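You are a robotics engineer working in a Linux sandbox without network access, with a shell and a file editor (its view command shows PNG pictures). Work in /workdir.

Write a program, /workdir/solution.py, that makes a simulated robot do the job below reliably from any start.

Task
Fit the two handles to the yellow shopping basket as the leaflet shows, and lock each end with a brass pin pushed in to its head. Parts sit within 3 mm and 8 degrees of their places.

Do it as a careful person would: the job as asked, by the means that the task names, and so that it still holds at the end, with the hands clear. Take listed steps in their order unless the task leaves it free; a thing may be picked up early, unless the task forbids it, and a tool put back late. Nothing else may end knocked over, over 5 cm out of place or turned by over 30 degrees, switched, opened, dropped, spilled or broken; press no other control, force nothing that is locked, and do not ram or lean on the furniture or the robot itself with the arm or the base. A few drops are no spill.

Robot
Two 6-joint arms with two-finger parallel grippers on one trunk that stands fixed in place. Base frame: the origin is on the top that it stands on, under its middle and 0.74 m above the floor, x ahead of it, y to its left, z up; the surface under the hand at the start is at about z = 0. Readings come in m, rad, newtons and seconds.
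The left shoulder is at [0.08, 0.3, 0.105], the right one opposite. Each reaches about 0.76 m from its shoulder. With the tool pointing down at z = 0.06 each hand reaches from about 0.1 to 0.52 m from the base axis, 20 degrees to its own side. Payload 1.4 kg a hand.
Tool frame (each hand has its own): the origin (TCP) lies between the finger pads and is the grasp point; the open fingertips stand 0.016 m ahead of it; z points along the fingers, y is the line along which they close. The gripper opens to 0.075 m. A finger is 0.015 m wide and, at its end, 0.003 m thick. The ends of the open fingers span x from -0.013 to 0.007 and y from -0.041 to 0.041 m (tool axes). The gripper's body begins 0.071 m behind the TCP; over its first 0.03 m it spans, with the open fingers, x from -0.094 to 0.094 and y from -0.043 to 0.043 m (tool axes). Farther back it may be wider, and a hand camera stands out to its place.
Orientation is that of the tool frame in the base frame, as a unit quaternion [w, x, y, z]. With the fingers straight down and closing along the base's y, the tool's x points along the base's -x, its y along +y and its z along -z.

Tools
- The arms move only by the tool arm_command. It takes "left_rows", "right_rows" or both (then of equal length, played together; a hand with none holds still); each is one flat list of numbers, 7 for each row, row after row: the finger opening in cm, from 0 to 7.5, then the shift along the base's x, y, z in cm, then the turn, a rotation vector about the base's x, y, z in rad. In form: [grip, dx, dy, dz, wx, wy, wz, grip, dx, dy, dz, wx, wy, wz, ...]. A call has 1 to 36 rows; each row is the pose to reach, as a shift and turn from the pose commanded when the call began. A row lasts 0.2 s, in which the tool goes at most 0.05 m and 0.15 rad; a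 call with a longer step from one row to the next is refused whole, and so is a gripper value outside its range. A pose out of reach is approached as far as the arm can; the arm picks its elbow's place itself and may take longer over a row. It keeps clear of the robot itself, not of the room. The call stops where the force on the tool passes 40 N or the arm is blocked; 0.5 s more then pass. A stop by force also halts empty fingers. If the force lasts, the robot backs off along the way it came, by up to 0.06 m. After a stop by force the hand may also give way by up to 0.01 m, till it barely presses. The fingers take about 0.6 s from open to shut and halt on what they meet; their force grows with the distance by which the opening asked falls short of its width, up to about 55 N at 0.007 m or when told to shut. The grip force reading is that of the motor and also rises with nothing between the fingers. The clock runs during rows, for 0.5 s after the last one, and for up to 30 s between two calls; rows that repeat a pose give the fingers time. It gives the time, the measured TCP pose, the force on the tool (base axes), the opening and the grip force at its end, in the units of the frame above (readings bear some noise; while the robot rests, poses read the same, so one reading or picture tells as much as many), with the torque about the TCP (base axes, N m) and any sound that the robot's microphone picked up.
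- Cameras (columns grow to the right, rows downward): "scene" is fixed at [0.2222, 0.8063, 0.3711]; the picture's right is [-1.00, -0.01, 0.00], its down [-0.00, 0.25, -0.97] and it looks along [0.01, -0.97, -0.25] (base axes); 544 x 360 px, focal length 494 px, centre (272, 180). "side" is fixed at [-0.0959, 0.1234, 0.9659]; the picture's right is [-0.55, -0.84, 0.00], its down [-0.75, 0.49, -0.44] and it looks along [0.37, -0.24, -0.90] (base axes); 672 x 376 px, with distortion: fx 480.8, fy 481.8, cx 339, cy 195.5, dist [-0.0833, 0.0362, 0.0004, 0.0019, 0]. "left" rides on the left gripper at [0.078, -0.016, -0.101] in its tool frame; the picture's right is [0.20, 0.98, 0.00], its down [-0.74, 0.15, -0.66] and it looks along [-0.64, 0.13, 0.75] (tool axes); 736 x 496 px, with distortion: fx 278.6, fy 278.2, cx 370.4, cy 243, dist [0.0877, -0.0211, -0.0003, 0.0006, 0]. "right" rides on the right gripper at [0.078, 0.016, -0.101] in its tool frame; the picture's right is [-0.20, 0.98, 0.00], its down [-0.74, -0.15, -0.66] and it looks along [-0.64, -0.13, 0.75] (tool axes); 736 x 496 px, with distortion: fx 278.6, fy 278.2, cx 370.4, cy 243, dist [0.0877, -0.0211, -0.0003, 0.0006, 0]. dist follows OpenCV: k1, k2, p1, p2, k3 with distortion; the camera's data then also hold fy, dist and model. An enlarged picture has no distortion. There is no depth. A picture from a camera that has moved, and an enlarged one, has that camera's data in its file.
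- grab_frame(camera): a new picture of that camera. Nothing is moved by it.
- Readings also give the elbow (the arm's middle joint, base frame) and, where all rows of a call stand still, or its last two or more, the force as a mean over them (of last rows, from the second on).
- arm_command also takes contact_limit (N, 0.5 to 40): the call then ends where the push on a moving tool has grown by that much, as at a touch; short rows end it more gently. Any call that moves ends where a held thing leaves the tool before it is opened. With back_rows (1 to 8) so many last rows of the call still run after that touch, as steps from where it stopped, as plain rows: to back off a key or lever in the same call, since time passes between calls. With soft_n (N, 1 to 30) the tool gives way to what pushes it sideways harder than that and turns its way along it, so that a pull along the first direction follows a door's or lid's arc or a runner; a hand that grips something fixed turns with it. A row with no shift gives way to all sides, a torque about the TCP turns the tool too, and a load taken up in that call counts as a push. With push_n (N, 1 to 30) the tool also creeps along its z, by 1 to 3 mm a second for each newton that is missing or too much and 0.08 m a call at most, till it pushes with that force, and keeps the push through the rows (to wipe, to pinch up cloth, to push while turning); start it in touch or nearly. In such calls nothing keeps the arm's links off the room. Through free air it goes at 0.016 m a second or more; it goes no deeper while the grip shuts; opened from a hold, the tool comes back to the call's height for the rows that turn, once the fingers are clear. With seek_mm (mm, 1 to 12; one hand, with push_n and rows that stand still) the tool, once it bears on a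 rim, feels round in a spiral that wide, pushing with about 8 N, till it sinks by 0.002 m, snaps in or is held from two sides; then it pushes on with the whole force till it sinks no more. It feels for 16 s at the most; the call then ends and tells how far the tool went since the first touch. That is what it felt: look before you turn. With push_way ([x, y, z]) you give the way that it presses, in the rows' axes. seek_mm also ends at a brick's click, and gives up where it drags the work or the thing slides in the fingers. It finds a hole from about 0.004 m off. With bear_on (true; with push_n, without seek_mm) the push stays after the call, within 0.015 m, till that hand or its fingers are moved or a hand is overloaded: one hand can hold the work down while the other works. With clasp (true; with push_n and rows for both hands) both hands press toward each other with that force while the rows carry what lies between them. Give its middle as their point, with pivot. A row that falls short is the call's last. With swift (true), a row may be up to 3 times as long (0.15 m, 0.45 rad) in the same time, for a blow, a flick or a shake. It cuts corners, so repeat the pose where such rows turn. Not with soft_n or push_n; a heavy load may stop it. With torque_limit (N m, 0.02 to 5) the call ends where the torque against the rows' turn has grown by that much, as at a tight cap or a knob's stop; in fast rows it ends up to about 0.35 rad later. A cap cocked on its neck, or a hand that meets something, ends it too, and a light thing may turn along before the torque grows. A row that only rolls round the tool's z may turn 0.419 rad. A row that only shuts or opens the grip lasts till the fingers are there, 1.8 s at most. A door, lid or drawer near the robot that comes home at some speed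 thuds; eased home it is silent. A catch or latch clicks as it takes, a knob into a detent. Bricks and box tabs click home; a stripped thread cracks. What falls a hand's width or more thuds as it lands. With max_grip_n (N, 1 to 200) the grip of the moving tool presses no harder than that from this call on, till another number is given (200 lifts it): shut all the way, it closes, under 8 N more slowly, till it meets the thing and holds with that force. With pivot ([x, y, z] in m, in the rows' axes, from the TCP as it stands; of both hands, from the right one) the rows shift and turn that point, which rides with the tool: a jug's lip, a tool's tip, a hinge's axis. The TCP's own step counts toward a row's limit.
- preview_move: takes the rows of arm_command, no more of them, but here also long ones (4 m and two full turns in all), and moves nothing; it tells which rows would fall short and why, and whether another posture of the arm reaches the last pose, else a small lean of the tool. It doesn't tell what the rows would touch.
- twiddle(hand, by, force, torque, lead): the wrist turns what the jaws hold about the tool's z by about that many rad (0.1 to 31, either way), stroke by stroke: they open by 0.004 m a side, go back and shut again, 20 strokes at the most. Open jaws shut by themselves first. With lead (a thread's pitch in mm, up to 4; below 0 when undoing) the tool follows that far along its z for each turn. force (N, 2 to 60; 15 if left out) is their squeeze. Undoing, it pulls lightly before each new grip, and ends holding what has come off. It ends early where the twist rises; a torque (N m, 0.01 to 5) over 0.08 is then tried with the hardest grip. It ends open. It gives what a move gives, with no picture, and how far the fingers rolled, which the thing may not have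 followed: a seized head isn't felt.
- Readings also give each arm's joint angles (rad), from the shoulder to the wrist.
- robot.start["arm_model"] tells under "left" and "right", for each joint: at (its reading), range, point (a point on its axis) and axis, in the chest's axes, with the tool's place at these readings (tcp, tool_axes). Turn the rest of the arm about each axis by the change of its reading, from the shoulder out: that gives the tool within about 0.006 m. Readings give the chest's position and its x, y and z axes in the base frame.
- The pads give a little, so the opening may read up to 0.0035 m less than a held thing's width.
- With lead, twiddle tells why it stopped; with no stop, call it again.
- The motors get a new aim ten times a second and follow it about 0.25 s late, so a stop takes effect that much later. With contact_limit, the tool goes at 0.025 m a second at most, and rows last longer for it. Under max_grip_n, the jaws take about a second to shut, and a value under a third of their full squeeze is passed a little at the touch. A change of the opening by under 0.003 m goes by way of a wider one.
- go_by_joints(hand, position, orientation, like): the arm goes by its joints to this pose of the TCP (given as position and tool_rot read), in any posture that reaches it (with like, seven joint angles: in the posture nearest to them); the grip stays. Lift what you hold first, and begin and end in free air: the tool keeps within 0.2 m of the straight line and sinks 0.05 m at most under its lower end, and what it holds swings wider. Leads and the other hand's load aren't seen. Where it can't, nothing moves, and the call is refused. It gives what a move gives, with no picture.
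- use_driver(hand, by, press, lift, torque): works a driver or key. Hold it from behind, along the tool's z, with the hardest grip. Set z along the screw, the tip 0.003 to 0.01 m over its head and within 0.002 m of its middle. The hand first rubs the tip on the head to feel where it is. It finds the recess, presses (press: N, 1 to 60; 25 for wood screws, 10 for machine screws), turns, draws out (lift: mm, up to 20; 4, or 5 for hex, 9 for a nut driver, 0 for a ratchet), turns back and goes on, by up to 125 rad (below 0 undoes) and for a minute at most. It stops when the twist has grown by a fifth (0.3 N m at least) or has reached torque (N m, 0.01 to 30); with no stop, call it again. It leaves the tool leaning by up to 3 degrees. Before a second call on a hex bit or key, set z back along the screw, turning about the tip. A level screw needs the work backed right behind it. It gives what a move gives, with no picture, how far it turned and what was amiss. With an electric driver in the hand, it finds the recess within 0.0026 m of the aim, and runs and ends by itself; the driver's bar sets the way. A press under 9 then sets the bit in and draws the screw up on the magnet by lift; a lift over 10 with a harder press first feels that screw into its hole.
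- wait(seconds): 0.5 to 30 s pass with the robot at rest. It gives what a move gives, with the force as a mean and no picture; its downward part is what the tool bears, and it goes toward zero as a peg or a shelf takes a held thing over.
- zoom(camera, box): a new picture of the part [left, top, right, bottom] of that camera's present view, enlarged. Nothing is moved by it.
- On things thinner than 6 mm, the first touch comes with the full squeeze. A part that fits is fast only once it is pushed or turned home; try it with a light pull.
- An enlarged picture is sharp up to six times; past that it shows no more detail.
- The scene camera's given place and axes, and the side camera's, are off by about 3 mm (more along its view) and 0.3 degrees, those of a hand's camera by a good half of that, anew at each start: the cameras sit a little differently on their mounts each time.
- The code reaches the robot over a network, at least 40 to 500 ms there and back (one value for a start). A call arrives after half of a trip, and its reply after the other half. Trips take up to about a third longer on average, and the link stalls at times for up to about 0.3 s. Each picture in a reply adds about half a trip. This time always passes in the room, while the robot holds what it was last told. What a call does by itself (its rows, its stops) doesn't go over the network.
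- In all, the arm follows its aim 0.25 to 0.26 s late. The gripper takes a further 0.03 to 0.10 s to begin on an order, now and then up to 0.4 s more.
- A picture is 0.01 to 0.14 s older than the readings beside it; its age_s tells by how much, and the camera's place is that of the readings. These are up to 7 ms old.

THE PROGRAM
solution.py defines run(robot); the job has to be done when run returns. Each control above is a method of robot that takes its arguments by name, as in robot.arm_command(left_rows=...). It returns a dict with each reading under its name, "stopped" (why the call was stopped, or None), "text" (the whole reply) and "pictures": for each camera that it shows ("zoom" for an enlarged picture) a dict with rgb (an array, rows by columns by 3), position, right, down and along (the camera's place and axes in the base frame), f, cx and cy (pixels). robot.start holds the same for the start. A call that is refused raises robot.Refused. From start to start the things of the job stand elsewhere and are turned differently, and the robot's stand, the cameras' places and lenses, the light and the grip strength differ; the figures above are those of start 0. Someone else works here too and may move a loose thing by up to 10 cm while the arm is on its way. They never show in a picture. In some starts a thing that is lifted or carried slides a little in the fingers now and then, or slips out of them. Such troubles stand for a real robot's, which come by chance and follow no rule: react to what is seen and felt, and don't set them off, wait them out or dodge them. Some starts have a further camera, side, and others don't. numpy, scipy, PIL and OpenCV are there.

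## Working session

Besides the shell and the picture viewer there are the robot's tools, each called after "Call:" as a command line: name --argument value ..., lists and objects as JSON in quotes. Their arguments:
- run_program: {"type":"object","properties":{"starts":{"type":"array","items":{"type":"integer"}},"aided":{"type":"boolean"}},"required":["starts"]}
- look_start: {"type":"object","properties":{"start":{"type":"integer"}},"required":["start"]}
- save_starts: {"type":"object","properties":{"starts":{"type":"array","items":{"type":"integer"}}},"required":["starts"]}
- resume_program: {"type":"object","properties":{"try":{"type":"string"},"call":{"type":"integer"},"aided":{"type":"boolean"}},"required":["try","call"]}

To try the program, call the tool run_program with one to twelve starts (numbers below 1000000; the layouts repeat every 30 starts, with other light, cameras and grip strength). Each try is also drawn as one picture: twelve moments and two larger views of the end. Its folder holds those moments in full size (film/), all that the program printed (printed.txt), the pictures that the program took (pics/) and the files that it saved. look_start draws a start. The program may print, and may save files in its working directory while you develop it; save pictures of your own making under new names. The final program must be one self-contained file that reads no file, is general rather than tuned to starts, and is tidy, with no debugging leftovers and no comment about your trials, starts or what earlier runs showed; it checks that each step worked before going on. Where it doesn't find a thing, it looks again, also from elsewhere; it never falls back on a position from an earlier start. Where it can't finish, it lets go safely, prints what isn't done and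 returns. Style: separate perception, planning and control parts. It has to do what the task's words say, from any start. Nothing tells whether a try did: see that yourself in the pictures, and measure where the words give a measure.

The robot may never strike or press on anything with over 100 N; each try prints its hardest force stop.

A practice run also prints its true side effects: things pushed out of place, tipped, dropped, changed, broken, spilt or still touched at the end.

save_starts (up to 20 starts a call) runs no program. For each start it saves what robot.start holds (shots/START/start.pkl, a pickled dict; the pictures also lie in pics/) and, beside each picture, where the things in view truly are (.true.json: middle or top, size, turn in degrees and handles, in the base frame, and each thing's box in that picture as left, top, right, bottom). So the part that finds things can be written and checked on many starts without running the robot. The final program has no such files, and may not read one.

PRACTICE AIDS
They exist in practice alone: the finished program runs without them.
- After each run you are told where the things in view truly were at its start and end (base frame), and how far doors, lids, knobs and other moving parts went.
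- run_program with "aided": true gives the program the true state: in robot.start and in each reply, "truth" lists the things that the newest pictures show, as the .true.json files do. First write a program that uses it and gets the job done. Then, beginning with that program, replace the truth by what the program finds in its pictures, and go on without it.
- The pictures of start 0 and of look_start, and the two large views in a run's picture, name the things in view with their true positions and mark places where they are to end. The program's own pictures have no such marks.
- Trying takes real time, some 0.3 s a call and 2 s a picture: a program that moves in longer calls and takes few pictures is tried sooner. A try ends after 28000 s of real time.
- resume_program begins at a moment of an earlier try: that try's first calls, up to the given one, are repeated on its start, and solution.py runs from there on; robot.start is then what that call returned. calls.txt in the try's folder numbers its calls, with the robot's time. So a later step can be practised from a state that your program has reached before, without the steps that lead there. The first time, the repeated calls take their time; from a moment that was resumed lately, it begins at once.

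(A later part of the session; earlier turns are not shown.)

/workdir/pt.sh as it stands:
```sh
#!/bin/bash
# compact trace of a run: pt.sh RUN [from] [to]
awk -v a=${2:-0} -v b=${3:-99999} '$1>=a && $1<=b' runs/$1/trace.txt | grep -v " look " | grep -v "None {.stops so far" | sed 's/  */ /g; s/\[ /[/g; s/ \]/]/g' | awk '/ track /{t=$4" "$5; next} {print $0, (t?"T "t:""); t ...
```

Call:
run_program --starts '[318,337,349,333,338,329,324,328]' --aided true

```text
start 318: the program ran to its end; ended at 685 s after 549 calls; force stops 0; side effects: none; picture: runs/041_start318/film.png
truly, at the start (base frame, m): shopping basket middle [0.285, 0.009, 0.055], turned -93.0 degrees; basket handle middle [0.228, 0.159, 0.065], turned -87.0 degrees; brass pin middle [0.067, 0.159, 0.006], turned 116.0 degrees; brass pin middle [0.11, 0.22, 0.006], turned -23.0 degrees; basket handle middle [0.226, -0.194, 0.065], turned -107.0 degrees; brass pin middle [0.085, -0.015, 0.006], turned 124.0 degrees; brass pin middle [0.346, -0.229, 0.006], turned -157.0 degrees; wing nut middle [0.275, 0.345, 0.01], turned -20.0 degrees; wing nut middle [0.275, 0.42, 0.01], turned -70.0 degrees; strap guide middle [0.215, 0.32, 0.017], turned -90.0 degrees; brass spacer middle [0.215, 0.375, 0.011], turned -90.0 degrees; handle holder middle [0.219, -0.218, 0.012], turned -107.0 degrees; handle holder middle [0.227, 0.184, 0.012], turned -87.0 degrees; brass spacer middle [0.215, 0.425, 0.011], turned -90.0 degrees; roller middle [0.15, 0.335, 0.011], turned -90.0 degrees; roller middle [0.15, 0.405, 0.011], turned -90.0 degrees
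truly, at the end (base frame, m): shopping basket middle [0.298, 0.006, 0.055], turned -93.0 degrees; basket handle middle [0.302, 0.086, 0.133], turned -93.0 degrees; brass pin middle [0.353, 0.092, 0.089], turned 177.0 degrees; brass pin middle [0.244, -0.08, 0.089], turned -4.0 degrees; basket handle middle [0.294, -0.075, 0.133], turned -93.0 degrees; brass pin middle [0.343, -0.085, 0.089], turned -3.0 degrees; strap guide middle [0.215, 0.32, 0.017], turned -90.0 degrees; wing nut middle [0.275, 0.345, 0.01], turned -20.0 degrees; brass spacer middle [0.215, 0.375, 0.011], turned -90.0 degrees; wing nut middle [0.275, 0.42, 0.01], turned -70.0 degrees; brass spacer middle [0.215, 0.425, 0.011], turned -90.0 degrees; handle holder middle [0.219, -0.218, 0.012], turned -107.0 degrees; roller middle [0.15, 0.335, 0.011], turned -90.0 degrees; roller middle [0.15, 0.405, 0.011], turned -90.0 degrees; handle holder middle [0.227, 0.184, 0.012], turned -87.0 degrees; cover plate middle [0.326, 0.61, 0.017], turned -90.0 degrees
Trouble: no way to go on was found. 371
Both handles are fitted and locked.
real 1201 s cpu 58 calls 549 sim 684.5

start 337: the program ran to its end; ended at 732 s after 589 calls; force stops 0; side effects: none; picture: runs/041_start337/film.png
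truly, at the start (base frame, m): shopping basket middle [0.332, -0.052, 0.055], turned 84.0 degrees; basket handle middle [0.216, 0.095, 0.065], turned -87.0 degrees; brass pin middle [0.043, 0.146, 0.006], turned -19.0 degrees; brass pin middle [0.384, 0.179, 0.006], turned -118.0 degrees; basket handle middle [0.26, -0.215, 0.065], turned -90.0 degrees; brass pin middle [0.247, -0.364, 0.006], turned 139.0 degrees; brass pin middle [0.484, -0.251, 0.006], turned 55.0 degrees; wing nut middle [0.325, 0.295, 0.01], turned -20.0 degrees; wing nut middle [0.325, 0.37, 0.01], turned -70.0 degrees; strap guide middle [0.265, 0.27, 0.017], turned -90.0 degrees; brass spacer middle [0.265, 0.325, 0.011], turned -90.0 degrees; brass spacer middle [0.265, 0.375, 0.011], turned -90.0 degrees; handle holder middle [0.26, -0.24, 0.012], turned -90.0 degrees; roller middle [0.2, 0.285, 0.011], turned -90.0 degrees; roller middle [0.2, 0.355, 0.011], turned -90.0 degrees; handle holder middle [0.215, 0.12, 0.012], turned -87.0 degrees
truly, at the end (base frame, m): shopping basket middle [0.334, -0.038, 0.055], turned 85.0 degrees; basket handle middle [0.341, 0.043, 0.133], turned -95.0 degrees; brass pin middle [0.277, -0.122, 0.089], turned 164.0 degrees; brass pin middle [0.391, 0.046, 0.089], turned -180.0 degrees; basket handle middle [0.328, -0.118, 0.133], turned -95.0 degrees; brass pin middle [0.292, 0.055, 0.089], turned 178.0 degrees; brass pin middle [0.377, -0.13, 0.089], turned -5.0 degrees; strap guide middle [0.265, 0.27, 0.017], turned -90.0 degrees; brass spacer middle [0.265, 0.325, 0.011], turned -90.0 degrees; brass spacer middle [0.265, 0.375, 0.011], turned -90.0 degrees; wing nut middle [0.325, 0.295, 0.01], turned -20.0 degrees; wing nut middle [0.325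, 0.37, 0.01], turned -70.0 degrees; roller middle [0.2, 0.355, 0.011], turned -90.0 degrees; roller middle [0.2, 0.285, 0.011], turned -90.0 degrees; handle holder middle [0.26, -0.24, 0.012], turned -90.0 degrees; handle holder middle [0.215, 0.12, 0.012], turned -87.0 degrees
Trouble: a pin is no longer where it was. 412
Both handles are fitted and locked.
real 1244 s cpu 52 calls 589 sim 731.5

start 349: the program ran to its end; ended at 710 s after 541 calls; force stops 0; side effects: none; picture: runs/041_start349/film.png
truly, at the start (base frame, m): shopping basket middle [0.255, 0.007, 0.055], turned -61.0 degrees; basket handle middle [0.26, 0.185, 0.065], turned -90.0 degrees; brass pin middle [0.058, 0.139, 0.006], turned -148.0 degrees; brass pin middle [0.392, 0.19, 0.006], turned -14.0 degrees; basket handle middle [0.26, -0.165, 0.065], turned -90.0 degrees; brass pin middle [0.105, -0.156, 0.006], turned -42.0 degrees; brass pin middle [0.436, -0.233, 0.006], turned 85.0 degrees; wing nut middle [0.325, 0.345, 0.01], turned -20.0 degrees; strap guide middle [0.265, 0.32, 0.017], turned -90.0 degrees; wing nut middle [0.325, 0.42, 0.01], turned -70.0 degrees; brass spacer middle [0.265, 0.375, 0.011], turned -90.0 degrees; handle holder middle [0.26, 0.21, 0.012], turned -90.0 degrees; handle holder middle [0.26, -0.19, 0.012], turned -90.0 degrees; brass spacer middle [0.265, 0.425, 0.011], turned -90.0 degrees; roller middle [0.2, 0.335, 0.011], turned -90.0 degrees; roller middle [0.2, 0.405, 0.011], turned -90.0 degrees
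truly, at the end (base frame, m): shopping basket middle [0.258, -0.001, 0.055], turned -77.0 degrees; basket handle middle [0.24, 0.078, 0.133], turned -77.0 degrees; brass pin middle [0.287, 0.097, 0.089], turned -170.0 degrees; brass pin middle [0.229, -0.098, 0.089], turned 1.0 degrees; basket handle middle [0.276, -0.079, 0.133], turned -77.0 degrees; brass pin middle [0.19, 0.075, 0.089], turned -167.0 degrees; brass pin middle [0.326, -0.076, 0.089], turned 12.0 degrees; strap guide middle [0.265, 0.32, 0.017], turned -90.0 degrees; brass spacer middle [0.265, 0.375, 0.011], turned -90.0 degrees; wing nut middle [0.325, 0.345, 0.01], turned -20.0 degrees; roller middle [0.2, 0.335, 0.011], turned -90.0 degrees; brass spacer middle [0.265, 0.425, 0.011], turned -90.0 degrees; handle holder middle [0.26, 0.21, 0.012], turned -90.0 degrees; wing nut middle [0.325, 0.42, 0.01], turned -70.0 degrees; roller middle [0.2, 0.405, 0.011], turned -90.0 degrees; handle holder middle [0.26, -0.19, 0.012], turned -90.0 degrees
Both handles are fitted and locked.
real 1182 s cpu 47 calls 541 sim 709.6

start 333: the program ran to its end; ended at 1158 s after 732 calls; force stops 0; side effects: none; picture: runs/041_start333/film.png
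truly, at the start (base frame, m): shopping basket middle [0.294, 0.01, 0.055], turned -91.0 degrees; basket handle middle [0.223, 0.222, 0.065], turned -93.0 degrees; brass pin middle [0.162, -0.002, 0.006], turned -169.0 degrees; brass pin middle [0.315, 0.166, 0.006], turned 172.0 degrees; basket handle middle [0.325, -0.198, 0.065], turned -103.0 degrees; brass pin middle [0.065, -0.164, 0.006], turned 54.0 degrees; brass pin middle [0.318, -0.125, 0.006], turned -160.0 degrees; wing nut middle [0.325, 0.345, 0.01], turned -20.0 degrees; handle holder middle [0.32, -0.223, 0.012], turned -103.0 degrees; strap guide middle [0.265, 0.32, 0.017], turned -90.0 degrees; wing nut middle [0.325, 0.42, 0.01], turned -70.0 degrees; brass spacer middle [0.265, 0.375, 0.011], turned -90.0 degrees; handle holder middle [0.225, 0.247, 0.012], turned -93.0 degrees; brass spacer middle [0.265, 0.425, 0.011], turned -90.0 degrees; roller middle [0.2, 0.335, 0.011], turned -90.0 degrees; roller middle [0.2, 0.405, 0.011], turned -90.0 degrees
truly, at the end (base frame, m): shopping basket middle [0.303, 0.046, 0.055], turned -99.0 degrees; basket handle middle [0.316, 0.125, 0.133], turned -99.0 degrees; brass pin middle [0.366, 0.125, 0.089], turned 173.0 degrees; brass pin middle [0.268, 0.141, 0.089], turned 172.0 degrees; basket handle middle [0.29, -0.034, 0.133], turned -99.0 degrees; brass pin middle [0.239, -0.034, 0.089], turned -9.0 degrees; brass pin middle [0.338, -0.05, 0.089], turned -6.0 degrees; strap guide middle [0.265, 0.32, 0.017], turned -90.0 degrees; brass spacer middle [0.265, 0.375, 0.011], turned -90.0 degrees; wing nut middle [0.325, 0.345, 0.01], turned -20.0 degrees; roller middle [0.2, 0.335, 0.011], turned -90.0 degrees; brass spacer middle [0.265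, 0.425, 0.011], turned -90.0 degrees; wing nut middle [0.325, 0.42, 0.01], turned -70.0 degrees; handle holder middle [0.225, 0.247, 0.012], turned -93.0 degrees; roller middle [0.2, 0.405, 0.011], turned -90.0 degrees; handle holder middle [0.319, -0.223, 0.012], turned -103.0 degrees
Trouble: the pin cannot reach its hole as it is held. 397
Both handles are fitted and locked.
real 1635 s cpu 62 calls 732 sim 1158.2

start 338: the program ran to its end; ended at 1363 s after 958 calls; force stops 0; side effects: none; picture: runs/041_start338/film.png
truly, at the start (base frame, m): shopping basket middle [0.267, 0.088, 0.055], turned -92.0 degrees; basket handle middle [0.226, 0.291, 0.065], turned -85.0 degrees; brass pin middle [0.26, 0.224, 0.006], turned -3.0 degrees; basket handle middle [0.14, -0.067, 0.065], turned -82.0 degrees; brass pin middle [0.407, -0.071, 0.006], turned 12.0 degrees; leaflet middle [0.558, 0.173, 0.133], turned -95.0 degrees; handle holder middle [0.224, 0.316, 0.012], turned -85.0 degrees; wing nut middle [0.275, 0.445, 0.01], turned -20.0 degrees; strap guide middle [0.215, 0.42, 0.017], turned -90.0 degrees; brass spacer middle [0.215, 0.475, 0.011], turned -90.0 degrees; wing nut middle [0.275, 0.52, 0.01], turned -70.0 degrees; roller middle [0.15, 0.435, 0.011], turned -90.0 degrees; brass spacer middle [0.215, 0.525, 0.011], turned -90.0 degrees; roller middle [0.15, 0.505, 0.011], turned -90.0 degrees; handle holder middle [0.144, -0.092, 0.012], turned -82.0 degrees; cover plate middle [0.326, 0.71, 0.017], turned -90.0 degrees
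truly, at the end (base frame, m): shopping basket middle [0.305, 0.187, 0.055], turned -104.0 degrees; basket handle middle [0.324, 0.265, 0.133], turned -104.0 degrees; brass pin middle [0.277, 0.284, 0.089], turned 165.0 degrees; brass pin middle [0.297, 0.282, 0.005], turned -24.0 degrees; basket handle middle [0.286, 0.107, 0.133], turned -104.0 degrees; brass pin middle [0.235, 0.11, 0.089], turned -14.0 degrees; brass pin middle [0.332, 0.089, 0.089], turned -14.0 degrees; handle holder middle [0.224, 0.33, 0.012], turned -82.0 degrees; strap guide middle [0.215, 0.42, 0.017], turned -90.0 degrees; wing nut middle [0.275, 0.445, 0.01], turned -20.0 degrees; brass spacer middle [0.215, 0.475, 0.011], turned -90.0 degrees; roller middle [0.15, 0.435, 0.011], turned -90.0 degrees; wing nut middle [0.275, 0.52, 0.01], turned -70.0 degrees; brass spacer middle [0.215, 0.525, 0.011], turned -90.0 degrees; roller middle [0.15, 0.505, 0.011], turned -90.0 degrees; leaflet middle [0.558, 0.173, 0.133], turned -95.0 degrees
Trouble: the left arm was stopped: stopped in row 1 (left hand): the held thing left the tool; the commanded pose is now the measured one. 526
Trouble: a pin was not found. 681
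Trouble: a pin was not found. 777
Trouble: a pin was not found. 822
Trouble: a pin was not found. 911
Trouble: a pin was not found. 958
Not done: 0 of 2 handles and 1 of 4 pins.
real 2056 s cpu 95 calls 958 sim 1362.7

start 329: the program ran to its end; ended at 628 s after 512 calls; force stops 0; side effects: none; picture: runs/041_start329/film.png
truly, at the start (base frame, m): shopping basket middle [0.287, 0.138, 0.055], turned 92.0 degrees; basket handle middle [0.217, 0.306, 0.065], turned -97.0 degrees; brass pin middle [0.187, -0.011, 0.006], turned -60.0 degrees; brass pin middle [0.39, 0.273, 0.006], turned -72.0 degrees; basket handle middle [0.21, -0.065, 0.065], turned -90.0 degrees; brass pin middle [0.095, -0.018, 0.006], turned 99.0 degrees; brass pin middle [0.34, 0.011, 0.006], turned -42.0 degrees; handle holder middle [0.221, 0.331, 0.012], turned -97.0 degrees; wing nut middle [0.275, 0.445, 0.01], turned -20.0 degrees; strap guide middle [0.215, 0.42, 0.017], turned -90.0 degrees; leaflet middle [0.561, 0.09, 0.133], turned -94.0 degrees; brass spacer middle [0.215, 0.475, 0.011], turned -90.0 degrees; roller middle [0.15, 0.435, 0.011], turned -90.0 degrees; handle holder middle [0.21, -0.09, 0.012], turned -90.0 degrees; brass spacer middle [0.215, 0.525, 0.011], turned -90.0 degrees; roller middle [0.15, 0.505, 0.011], turned -90.0 degrees
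truly, at the end (base frame, m): shopping basket middle [0.287, 0.131, 0.055], turned 91.0 degrees; basket handle middle [0.285, 0.212, 0.133], turned -89.0 degrees; brass pin middle [0.335, 0.22, 0.089], turned -10.0 degrees; brass pin middle [0.235, 0.218, 0.089], turned -176.0 degrees; basket handle middle [0.289, 0.05, 0.133], turned -89.0 degrees; brass pin middle [0.239, 0.041, 0.089], turned 3.0 degrees; brass pin middle [0.339, 0.043, 0.089], turned 2.0 degrees; handle holder middle [0.22, 0.331, 0.012], turned -97.0 degrees; strap guide middle [0.215, 0.42, 0.017], turned -90.0 degrees; wing nut middle [0.275, 0.445, 0.01], turned -20.0 degrees; brass spacer middle [0.215, 0.475, 0.011], turned -90.0 degrees; roller middle [0.15, 0.435, 0.011], turned -90.0 degrees; brass spacer middle [0.215, 0.525, 0.011], turned -90.0 degrees; roller middle [0.15, 0.505, 0.011], turned -90.0 degrees; handle holder middle [0.21, -0.09, 0.012], turned -90.0 degrees; leaflet middle [0.561, 0.09, 0.133], turned -94.0 degrees
Trouble: a pin is no longer where it was. 272
Both handles are fitted and locked.
real 1086 s cpu 54 calls 512 sim 627.7

start 324: the program ran to its end; ended at 1277 s after 887 calls; force stops 0; side effects: none; picture: runs/041_start324/film.png
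truly, at the start (base frame, m): shopping basket middle [0.18, -0.07, 0.055], turned 5.0 degrees; basket handle middle [0.319, 0.087, 0.065], turned -87.0 degrees; brass pin middle [0.08, 0.14, 0.006], turned 3.0 degrees; brass pin middle [0.175, 0.104, 0.006], turned 168.0 degrees; basket handle middle [0.239, -0.279, 0.065], turned -67.0 degrees; brass pin middle [0.324, -0.447, 0.006], turned 93.0 degrees; brass pin middle [0.4, -0.218, 0.006], turned 40.0 degrees; wing nut middle [0.325, 0.32, 0.01], turned -70.0 degrees; wing nut middle [0.325, 0.245, 0.01], turned -20.0 degrees; brass spacer middle [0.265, 0.275, 0.011], turned -90.0 degrees; brass spacer middle [0.265, 0.325, 0.011], turned -90.0 degrees; strap guide middle [0.265, 0.22, 0.017], turned -90.0 degrees; handle holder middle [0.248, -0.302, 0.012], turned -67.0 degrees; roller middle [0.2, 0.305, 0.011], turned -90.0 degrees; handle holder middle [0.318, 0.111, 0.012], turned -87.0 degrees; roller middle [0.2, 0.235, 0.011], turned -90.0 degrees
truly, at the end (base frame, m): shopping basket middle [0.25, -0.062, 0.055], turned 32.0 degrees; basket handle middle [0.319, -0.019, 0.133], turned 32.0 degrees; brass pin middle [0.299, 0.027, 0.089], turned 121.0 degrees; basket handle middle [0.182, -0.105, 0.133], turned 32.0 degrees; brass spacer middle [0.265, 0.325, 0.011], turned -90.0 degrees; brass spacer middle [0.265, 0.275, 0.011], turned -90.0 degrees; handle holder middle [0.248, -0.302, 0.012], turned -67.0 degrees; wing nut middle [0.325, 0.32, 0.01], turned -70.0 degrees; roller middle [0.2, 0.305, 0.011], turned -90.0 degrees; strap guide middle [0.265, 0.22, 0.017], turned -90.0 degrees; wing nut middle [0.325, 0.245, 0.01], turned -20.0 degrees; roller middle [0.2, 0.235, 0.011],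 turned -90.0 degrees; straightener base middle [0.26, 0.522, 0.03], turned -90.0 degrees; cover plate middle [0.376, 0.51, 0.017], turned -90.0 degrees; plate rest middle [0.375, 0.51, 0.007], turned -90.0 degrees; handle holder middle [0.317, 0.116, 0.012], turned -89.0 degrees
Trouble: the basket is not in sight. 290
Trouble: something is in the right hand's way. 377
Trouble: something is in the right hand's way. 642
While clearing the right hand: something is in the right hand's way.
Trouble: a hand is still loaded. 697
Both handles are fitted and locked.
real 2066 s cpu 140 calls 887 sim 1276.9

start 328: the program ran to its end; ended at 939 s after 649 calls; force stops 0; side effects: none; picture: runs/041_start328/film.png
truly, at the start (base frame, m): shopping basket middle [0.233, -0.101, 0.055], turned -5.0 degrees; basket handle middle [0.293, 0.072, 0.065], turned -92.0 degrees; brass pin middle [0.179, 0.083, 0.006], turned 155.0 degrees; brass pin middle [0.396, -0.006, 0.006], turned -18.0 degrees; basket handle middle [0.218, -0.341, 0.065], turned -84.0 degrees; brass pin middle [0.237, -0.27, 0.006], turned -34.0 degrees; brass pin middle [0.331, -0.464, 0.006], turned 170.0 degrees; wing nut middle [0.325, 0.27, 0.01], turned -70.0 degrees; wing nut middle [0.325, 0.195, 0.01], turned -20.0 degrees; brass spacer middle [0.265, 0.275, 0.011], turned -90.0 degrees; brass spacer middle [0.265, 0.225, 0.011], turned -90.0 degrees; cover plate middle [0.376, 0.46, 0.017], turned -90.0 degrees; plate rest middle [0.375, 0.46, 0.007], turned -90.0 degrees; strap guide middle [0.265, 0.17, 0.017], turned -90.0 degrees; roller middle [0.2, 0.255, 0.011], turned -90.0 degrees; straightener base middle [0.26, 0.472, 0.03], turned -90.0 degrees
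truly, at the end (base frame, m): shopping basket middle [0.243, -0.098, 0.055], turned -6.0 degrees; basket handle middle [0.323, -0.107, 0.133], turned -6.0 degrees; brass pin middle [0.149, -0.138, 0.089], turned -99.0 degrees; brass pin middle [0.16, -0.039, 0.089], turned -101.0 degrees; basket handle middle [0.162, -0.09, 0.133], turned -6.0 degrees; brass pin middle [0.337, -0.059, 0.089], turned -99.0 degrees; brass pin middle [0.325, -0.157, 0.089], turned 84.0 degrees; handle holder middle [0.221, -0.366, 0.012], turned -84.0 degrees; brass spacer middle [0.265, 0.275, 0.011], turned -90.0 degrees; wing nut middle [0.325, 0.27, 0.01], turned -70.0 degrees; brass spacer middle [0.265, 0.225, 0.011], turned -90.0 degrees; roller middle [0.2, 0.255, 0.011], turned -90.0 degrees; straightener base middle [0.26, 0.472, 0.03], turned -90.0 degrees; strap guide middle [0.265, 0.17, 0.017], turned -90.0 degrees; wing nut middle [0.325, 0.195, 0.01], turned -20.0 degrees; cover plate middle [0.376, 0.46, 0.017], turned -90.0 degrees
Trouble: a pin is no longer where it was. 435
Trouble: a pin is no longer where it was. 513
Both handles are fitted and locked.
real 1542 s cpu 107 calls 649 sim 939.0
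```

```bash
cd /workdir && ls && ls runs | tail -12 && wc -l src/* && grep -aE "STEP|TROUBLE|REPLAN" runs/041_start338/trace.txt | cut -c1-200
```

```text
__pycache__
ba.py
boxfit.py
build.sh
callmap.py
capfit.py
capfit2.py
cat.py
crop.py
dev.py
devrun.py
ed.py
ends.py
exp.py
exp_fringe.py
exp_grip.py
exp_p2.py
exp_prev.py
final.py
held.py
kin_fit.py
layouts.py
lib0.py
lib1.py
mont.py
old
pics
pinset.py
probe.py
pt.sh
runs
scenes.py
shots
simplan.py
solution.py
sphfit.py
src
start0
strip.py
strip2.py
summ.py
t.py
t2.py
tmp
v.py
visn.py
w.py
040_start317
040_start318
040_start319
040_start320
041_start318
041_start324
041_start328
041_start329
041_start333
041_start337
041_start338
041_start349
    75 src/10_base.py
    66 src/20_models.py
   242 src/30_picture.py
   152 src/32_basket.py
   163 src/34_parts.py
   188 src/36_table.py
   121 src/50_kinematics.py
   269 src/52_paths.py
    89 src/55_calibration.py
    87 src/56_views.py
   100 src/58_scene.py
   132 src/60_grips.py
   288 src/62_plans.py
   222 src/70_arm.py
   278 src/75_lookout.py
   381 src/80_steps.py
   151 src/90_job.py
  3004 total
113 218s STEP seat_handle -1.0 room 0.021 [ -4.9   0.  112.1   0.  140.    0. ] penalty 0.0032 0.007
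168 272s STEP seat_handle 1.0 room 0.0206 [ 27.1   0.  101.9   0.  155.    0. ] penalty 0.0068 0.007
224 328s STEP insert_pin -1.0 room 0.0132 [ -8.7   0.   11.    0.  147.    0. ] penalty 0.0017 0.007
270 376s STEP  -1.0 room 0.0135 [-21.7   0.    5.3   0.  135.    0. ] penalty 0.0 0.007
294 404s STEP insert_pin -1.0 room 0.0132 [ -8.7   0.   11.    0.  147.    0. ] penalty 0.0048 0.007
366 476s STEP  1.0 room 0.012 [ -3.8   0.   10.6 180.   -0.    0. ] penalty 0.0 0.007
404 515s STEP  1.0 room 0.012 [ -3.8   0.   10.6 180.   -0.    0. ] penalty 0.0 0.007
440 548s STEP  1.0 room 0.012 [ -3.8   0.   10.6 180.   -0.    0. ] penalty 0.0 0.007
473 579s STEP  1.0 room 0.012 [ -7.1   0.   11.3 179.   -0.   18.8] penalty 0.0006 0.007
501 608s STEP shift_pin 1.0 room -1.0 [   8.3   -7.    11.2 -113.5 -113.5  -25.2] penalty 0.0075 0.007
526 638s TROUBLE the left arm was stopped: stopped in row 1 (left hand): the held thing left the tool; the commanded pose is now the measured one
624 812s STEP insert_pin 1.0 room 0.016 [ -7.1   0.   11.3 179.   -0.   18.8] penalty 0.0006 0.007
681 884s TROUBLE a pin was not found
777 1060s TROUBLE a pin was not found
822 1133s TROUBLE a pin was not found
911 1293s TROUBLE a pin was not found
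958 1363s TROUBLE a pin was not found
```

```bash
cd /workdir && W=170 ./pt.sh 041_start338 340 530 | cut -c1-190
```

```text
342 advance 6.5 [-7.4 -0. -0.3 -0.4 -0.2 0.4] gave 0.5 [0. -1.9 -0.6] [((-50, -96, 89), 90), ((50, -88, 89), 93)] 
345 advance 2.9 [-7.2 -0.3 -0.4 -0.5 -0.3 1.2] gave 3.9 [-0.4 -2.3 -0.2] [((-50, -97, 89), 90), ((50, -88, 89), 93)] 
348 advance 2.7 [-7.4 -0.3 -0.4 0.3 -0.3 0.9] gave 4.0 [-0.2 -1. -1.] [((-50, -97, 89), 90), ((50, -88, 89), 93)] 
351 advance 2.9 [-7. -0.1 -0.4 -0.2 -0.5 0.5] gave 3.9 [-1.3 -1.8 -0.5] [((-51, -96, 89), 91), ((49, -88, 89), 93)] 
354 advance 2.5 [-6.8 -0.6 0. -0.3 -1. 1.3] gave 3.8 [-0.2 0.7 0.8] [((-50, -96, 89), 91), ((50, -89, 89), 93)] 
357 advance 2.3 [-7.4 -0. -0.8 0.1 -0.1 0.6] gave 4.5 [0.3 -1.1 -0.2] [((-50, -97, 89), 90), ((49, -89, 89), 93)] 
360 advance 2.9 [-7.7 -0.6 -0.5 0.2 -0.4 1.6] gave 4.7 [0.2 -1. 0.5] [((-50, -97, 89), 90), ((50, -89, 89), 93)] 
366 head 1.00 59 [-9.4 1.1 -3. 0.1 -12.4 -1.1] eye [-0.0454 0.0741 0.1391] [((-51, -99, 87), 100), ((50, -89, 89), 93)] 
366 STEP 1.0 room 0.012 [-3.8 0. 10.6 180. -0. 0.] penalty 0.0 0.007 
369 no basket 0.00 0 
371 line up [-3.2 5. -7.5] [((-51, -99, 87), 100), ((50, -89, 89), 93)] 
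374 line up [0. 0. -1.2] [((-51, -99, 87), 100), ((50, -89, 89), 93)] 
378 line up [-0.3 -0.2 0.3] [((-51, -99, 87), 100), ((50, -89, 89), 93)] 
382 advance 4.9 [-9.6 0.3 -2.4 -0.3 -0.4 -0.] gave 5.8 [0.6 -3.3 1.3] [((-51, -98, 89), 99), ((50, -88, 90), 93)] 
385 advance 5.1 [-9.4 0. -2.7 -0.2 -1.2 0.3] gave 6.2 [0. -2.8 0.2] [((-51, -97, 92), 99), ((50, -88, 93), 92)] 
388 advance 4.9 [-9.6 -0. -2. -0.1 -0.4 0.7] gave 6.1 [0.5 -1.2 0.] [((-50, -98, 92), 98), ((50, -88, 93), 92)] 
391 advance 5.1 [-9.6 -0.2 -1.4 -0.2 -0.6 1.1] gave 6.0 [-0.2 -1.2 -0.1] [((-50, -97, 93), 98), ((50, -88, 94), 91)] 
394 ODD left 0.90 181 chi 81.8 [277.8 138.6 3.1 -2. 0.2 -8.3] 
396 advance 5.1 [-9.4 -0.3 -2.7 0.3 -0.7 1.] gave 8.4 [0.2 -1.9 -0.6] [((-51, -96, 95), 97), ((49, -88, 97), 90)] 
399 advance 4.9 [-9.5 -0.4 -2. 0. 0.1 1.] gave 4.7 [1.4 -2. -1.1] [((-50, -96, 95), 97), ((49, -87, 96), 91)] 
404 head 1.00 53 [-9.4 -0.3 -3.1 -0.1 -9.7 0.8] eye [0.0247 0.0841 0.2019] [((-51, -98, 87), 100), ((49, -89, 89), 93)] 
404 STEP 1.0 room 0.012 [-3.8 0. 10.6 180. -0. 0.] penalty 0.0 0.007 
408 line up [-1.7 1. -2.] [((-51, -98, 87), 100), ((49, -89, 89), 93)] 
411 line up [0.8 -0.4 -0.2] [((-51, -98, 87), 100), ((49, -89, 89), 93)] 
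415 advance 4.9 [-7.6 0.4 -1. 0.2 0.3 -0.7] gave 1.9 [0. -1.5 -1.4] [((-51, -97, 89), 99), ((49, -89, 91), 93)] 
418 advance 3.1 [-7.6 0.2 -0.8 0.3 -0.2 -0.1] gave 4.8 [1.1 -3.4 0.9] [((-49, -98, 91), 99), ((50, -88, 92), 92)] 
421 advance 3.1 [-7.6 0.2 -1.7 0.2 -0.3 0.5] gave 5.7 [1.4 -3.4 0.3] [((-51, -96, 91), 99), ((48, -89, 92), 92)] 
424 advance 3.1 [-7.7 -0. -0.9 0.3 -0.5 1.1] gave 4.9 [0.5 -1.5 0.6] [((-50, -97, 91), 99), ((49, -88, 92), 92)] 
427 advance 3.2 [-7.7 0.1 -0.5 -0. -0.1 0.8] gave 4.9 [0.1 -2. -0.8] [((-49, -96, 91), 98), ((51, -87, 93), 92)] 
430 advance 3.2 [-7.4 -0.1 -1.5 0. -0.5 1.] gave 5.5 [0.6 -1.6 -0.6] [((-50, -96, 94), 98), ((50, -88, 95), 91)] 
433 advance 2.9 [-7.4 0.1 -0.6 -0.3 0.1 0.3] gave 4.7 [1.6 -3.7 1.2] [((-49, -96, 94), 97), ((50, -87, 95), 91)] 
437 ODD left 0.88 194 chi 88.2 [291.7 164.5 0.6 0.7 -0.3 -12.4] 
439 ODD left 0.88 194 chi 91.9 [291.7 164.4 0.7 0.7 -0.2 -12.4] 
440 head 1.00 51 [-9.4 -0.4 -2.7 -0.1 -10.4 1.2] eye [-0.0212 0.0822 0.1149] [((-49, -98, 87), 100), ((50, -88, 89), 93)] 
440 STEP 1.0 room 0.012 [-3.8 0. 10.6 180. -0. 0.] penalty 0.0 0.007 
444 line up [-3.5 1.6 0.] [((-49, -98, 87), 100), ((50, -88, 89), 93)] 
447 line up [0.1 -0. 0.1] [((-49, -98, 87), 100), ((50, -88, 89), 93)] 
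451 advance 4.9 [-8.5 0.1 -1.7 0.6 -0.1 -0.3] gave 2.7 [-0.6 -0.5 -1.4] [((-49, -98, 88), 99), ((50, -88, 89), 93)] 
454 advance 4.0 [-8.2 -0.1 -1.6 0.4 -0.3 -0.2] gave 4.9 [0.3 -2. 0.9] [((-49, -97, 91), 98), ((50, -88, 92), 92)] 
457 advance 3.7 [-8.3 -0.2 -1.2 0.3 -0.3 0.5] gave 4.2 [0.8 -1. -0.6] [((-48, -97, 91), 98), ((51, -88, 92), 92)] 
460 advance 3.8 [-8.3 -0.3 -0.8 0.2 -0.2 1.6] gave 5.2 [1.1 -1.8 0.7] [((-49, -97, 91), 98), ((50, -88, 92), 92)] 
463 advance 3.8 [-7.9 -0.1 -1.6 0.1 -0.4 0.1] gave 5.3 [0. -2.4 -0.6] [((-49, -97, 94), 97), ((51, -87, 94), 91)] 
466 advance 3.4 [-8. -0.1 -1. -0.1 -0.5 0.7] gave 5.1 [1.5 -2.1 0.4] [((-49, -96, 93), 97), ((50, -88, 94), 91)] 
470 ODD left 0.98 225 chi 42.9 [296.6 177.3 -1.8 0.2 0.2 -15.] 
472 ODD left 0.97 227 chi 44.5 [296.8 177.6 -1.6 0.3 0.2 -15.] 
473 head 1.00 51 [-8.6 -0.4 -1.9 -0. -7.5 0.7] eye [0.0112 0.0756 0.2033] [((-50, -97, 88), 99), ((49, -89, 89), 93)] 
473 STEP 1.0 room 0.012 [-7.1 0. 11.3 179. -0. 18.8] penalty 0.0006 0.007 
475 no basket 0.00 0 
477 line up [-4.9 -0.1 -2.6] [((-50, -97, 88), 99), ((49, -89, 89), 93)] 
481 line up [-0.5 -1.4 0.9] [((-50, -97, 88), 99), ((49, -89, 89), 93)] 
483 line up [0.4 -0.5 -0.2] [((-50, -97, 88), 99), ((49, -89, 89), 93)] 
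487 advance 4.1 [-7.5 -0. -0.8 0.3 0.1 -0.1] gave 2.9 [-0.2 -1.3 -0.2] [((-49, -96, 89), 97), ((50, -89, 90), 93)] 
490 advance 3.0 [-3.9 0.4 -0.1 0.3 0.1 -0.1] gave 0.3 [0.6 -1. -0.2] [((-50, -92, 90), 97), ((50, -88, 90), 93)] 
493 advance -0.6 [-2.1 0.2 -0.1 -0.1 0.7 -0.2] gave 1.1 [2.4 -3.7 -1.1] [((-50, -91, 89), 96), ((50, -89, 90), 93)] 
496 advance -1.0 [-1.9 0.2 0.4 -0.2 0.9 -0.3] gave 2.3 [0.1 -1.8 -0.1] [((-50, -90, 90), 96), ((50, -88, 90), 93)] 
501 head 0.98 50 [-2.6 -0.2 -0.6 -0. -4.8 0.6] eye [0.0073 0.0903 0.1665] [((-50, -91, 89), 95), ((50, -89, 89), 93)] 
501 STEP shift_pin 1.0 room -1.0 [8.3 -7. 11.2 -113.5 -113.5 -25.2] penalty 0.0075 0.007 
504 pin 0.92 96 [137.3 216.5 6.8 -0. -0.1 -29.8] 
509 pin 0.92 110 [137.9 218.2 7.4 0. 0.1 -29.7] 
515 down rise 0.6 lag 4.9 [0.7 -1.2 0.1] [0.1 -3. 5.5] 
516 gap 0.0295 of 0.0304 
526 [call arm_command stopped in row 1 (left hand): the held thing left the tool; the commanded pose is now the measured one {'stopped in row 1 (left hand)': 'the held th
526 TROUBLE the left arm was stopped: stopped in row 1 (left hand): the held thing left the tool; the commanded pose is now the measured one 
```

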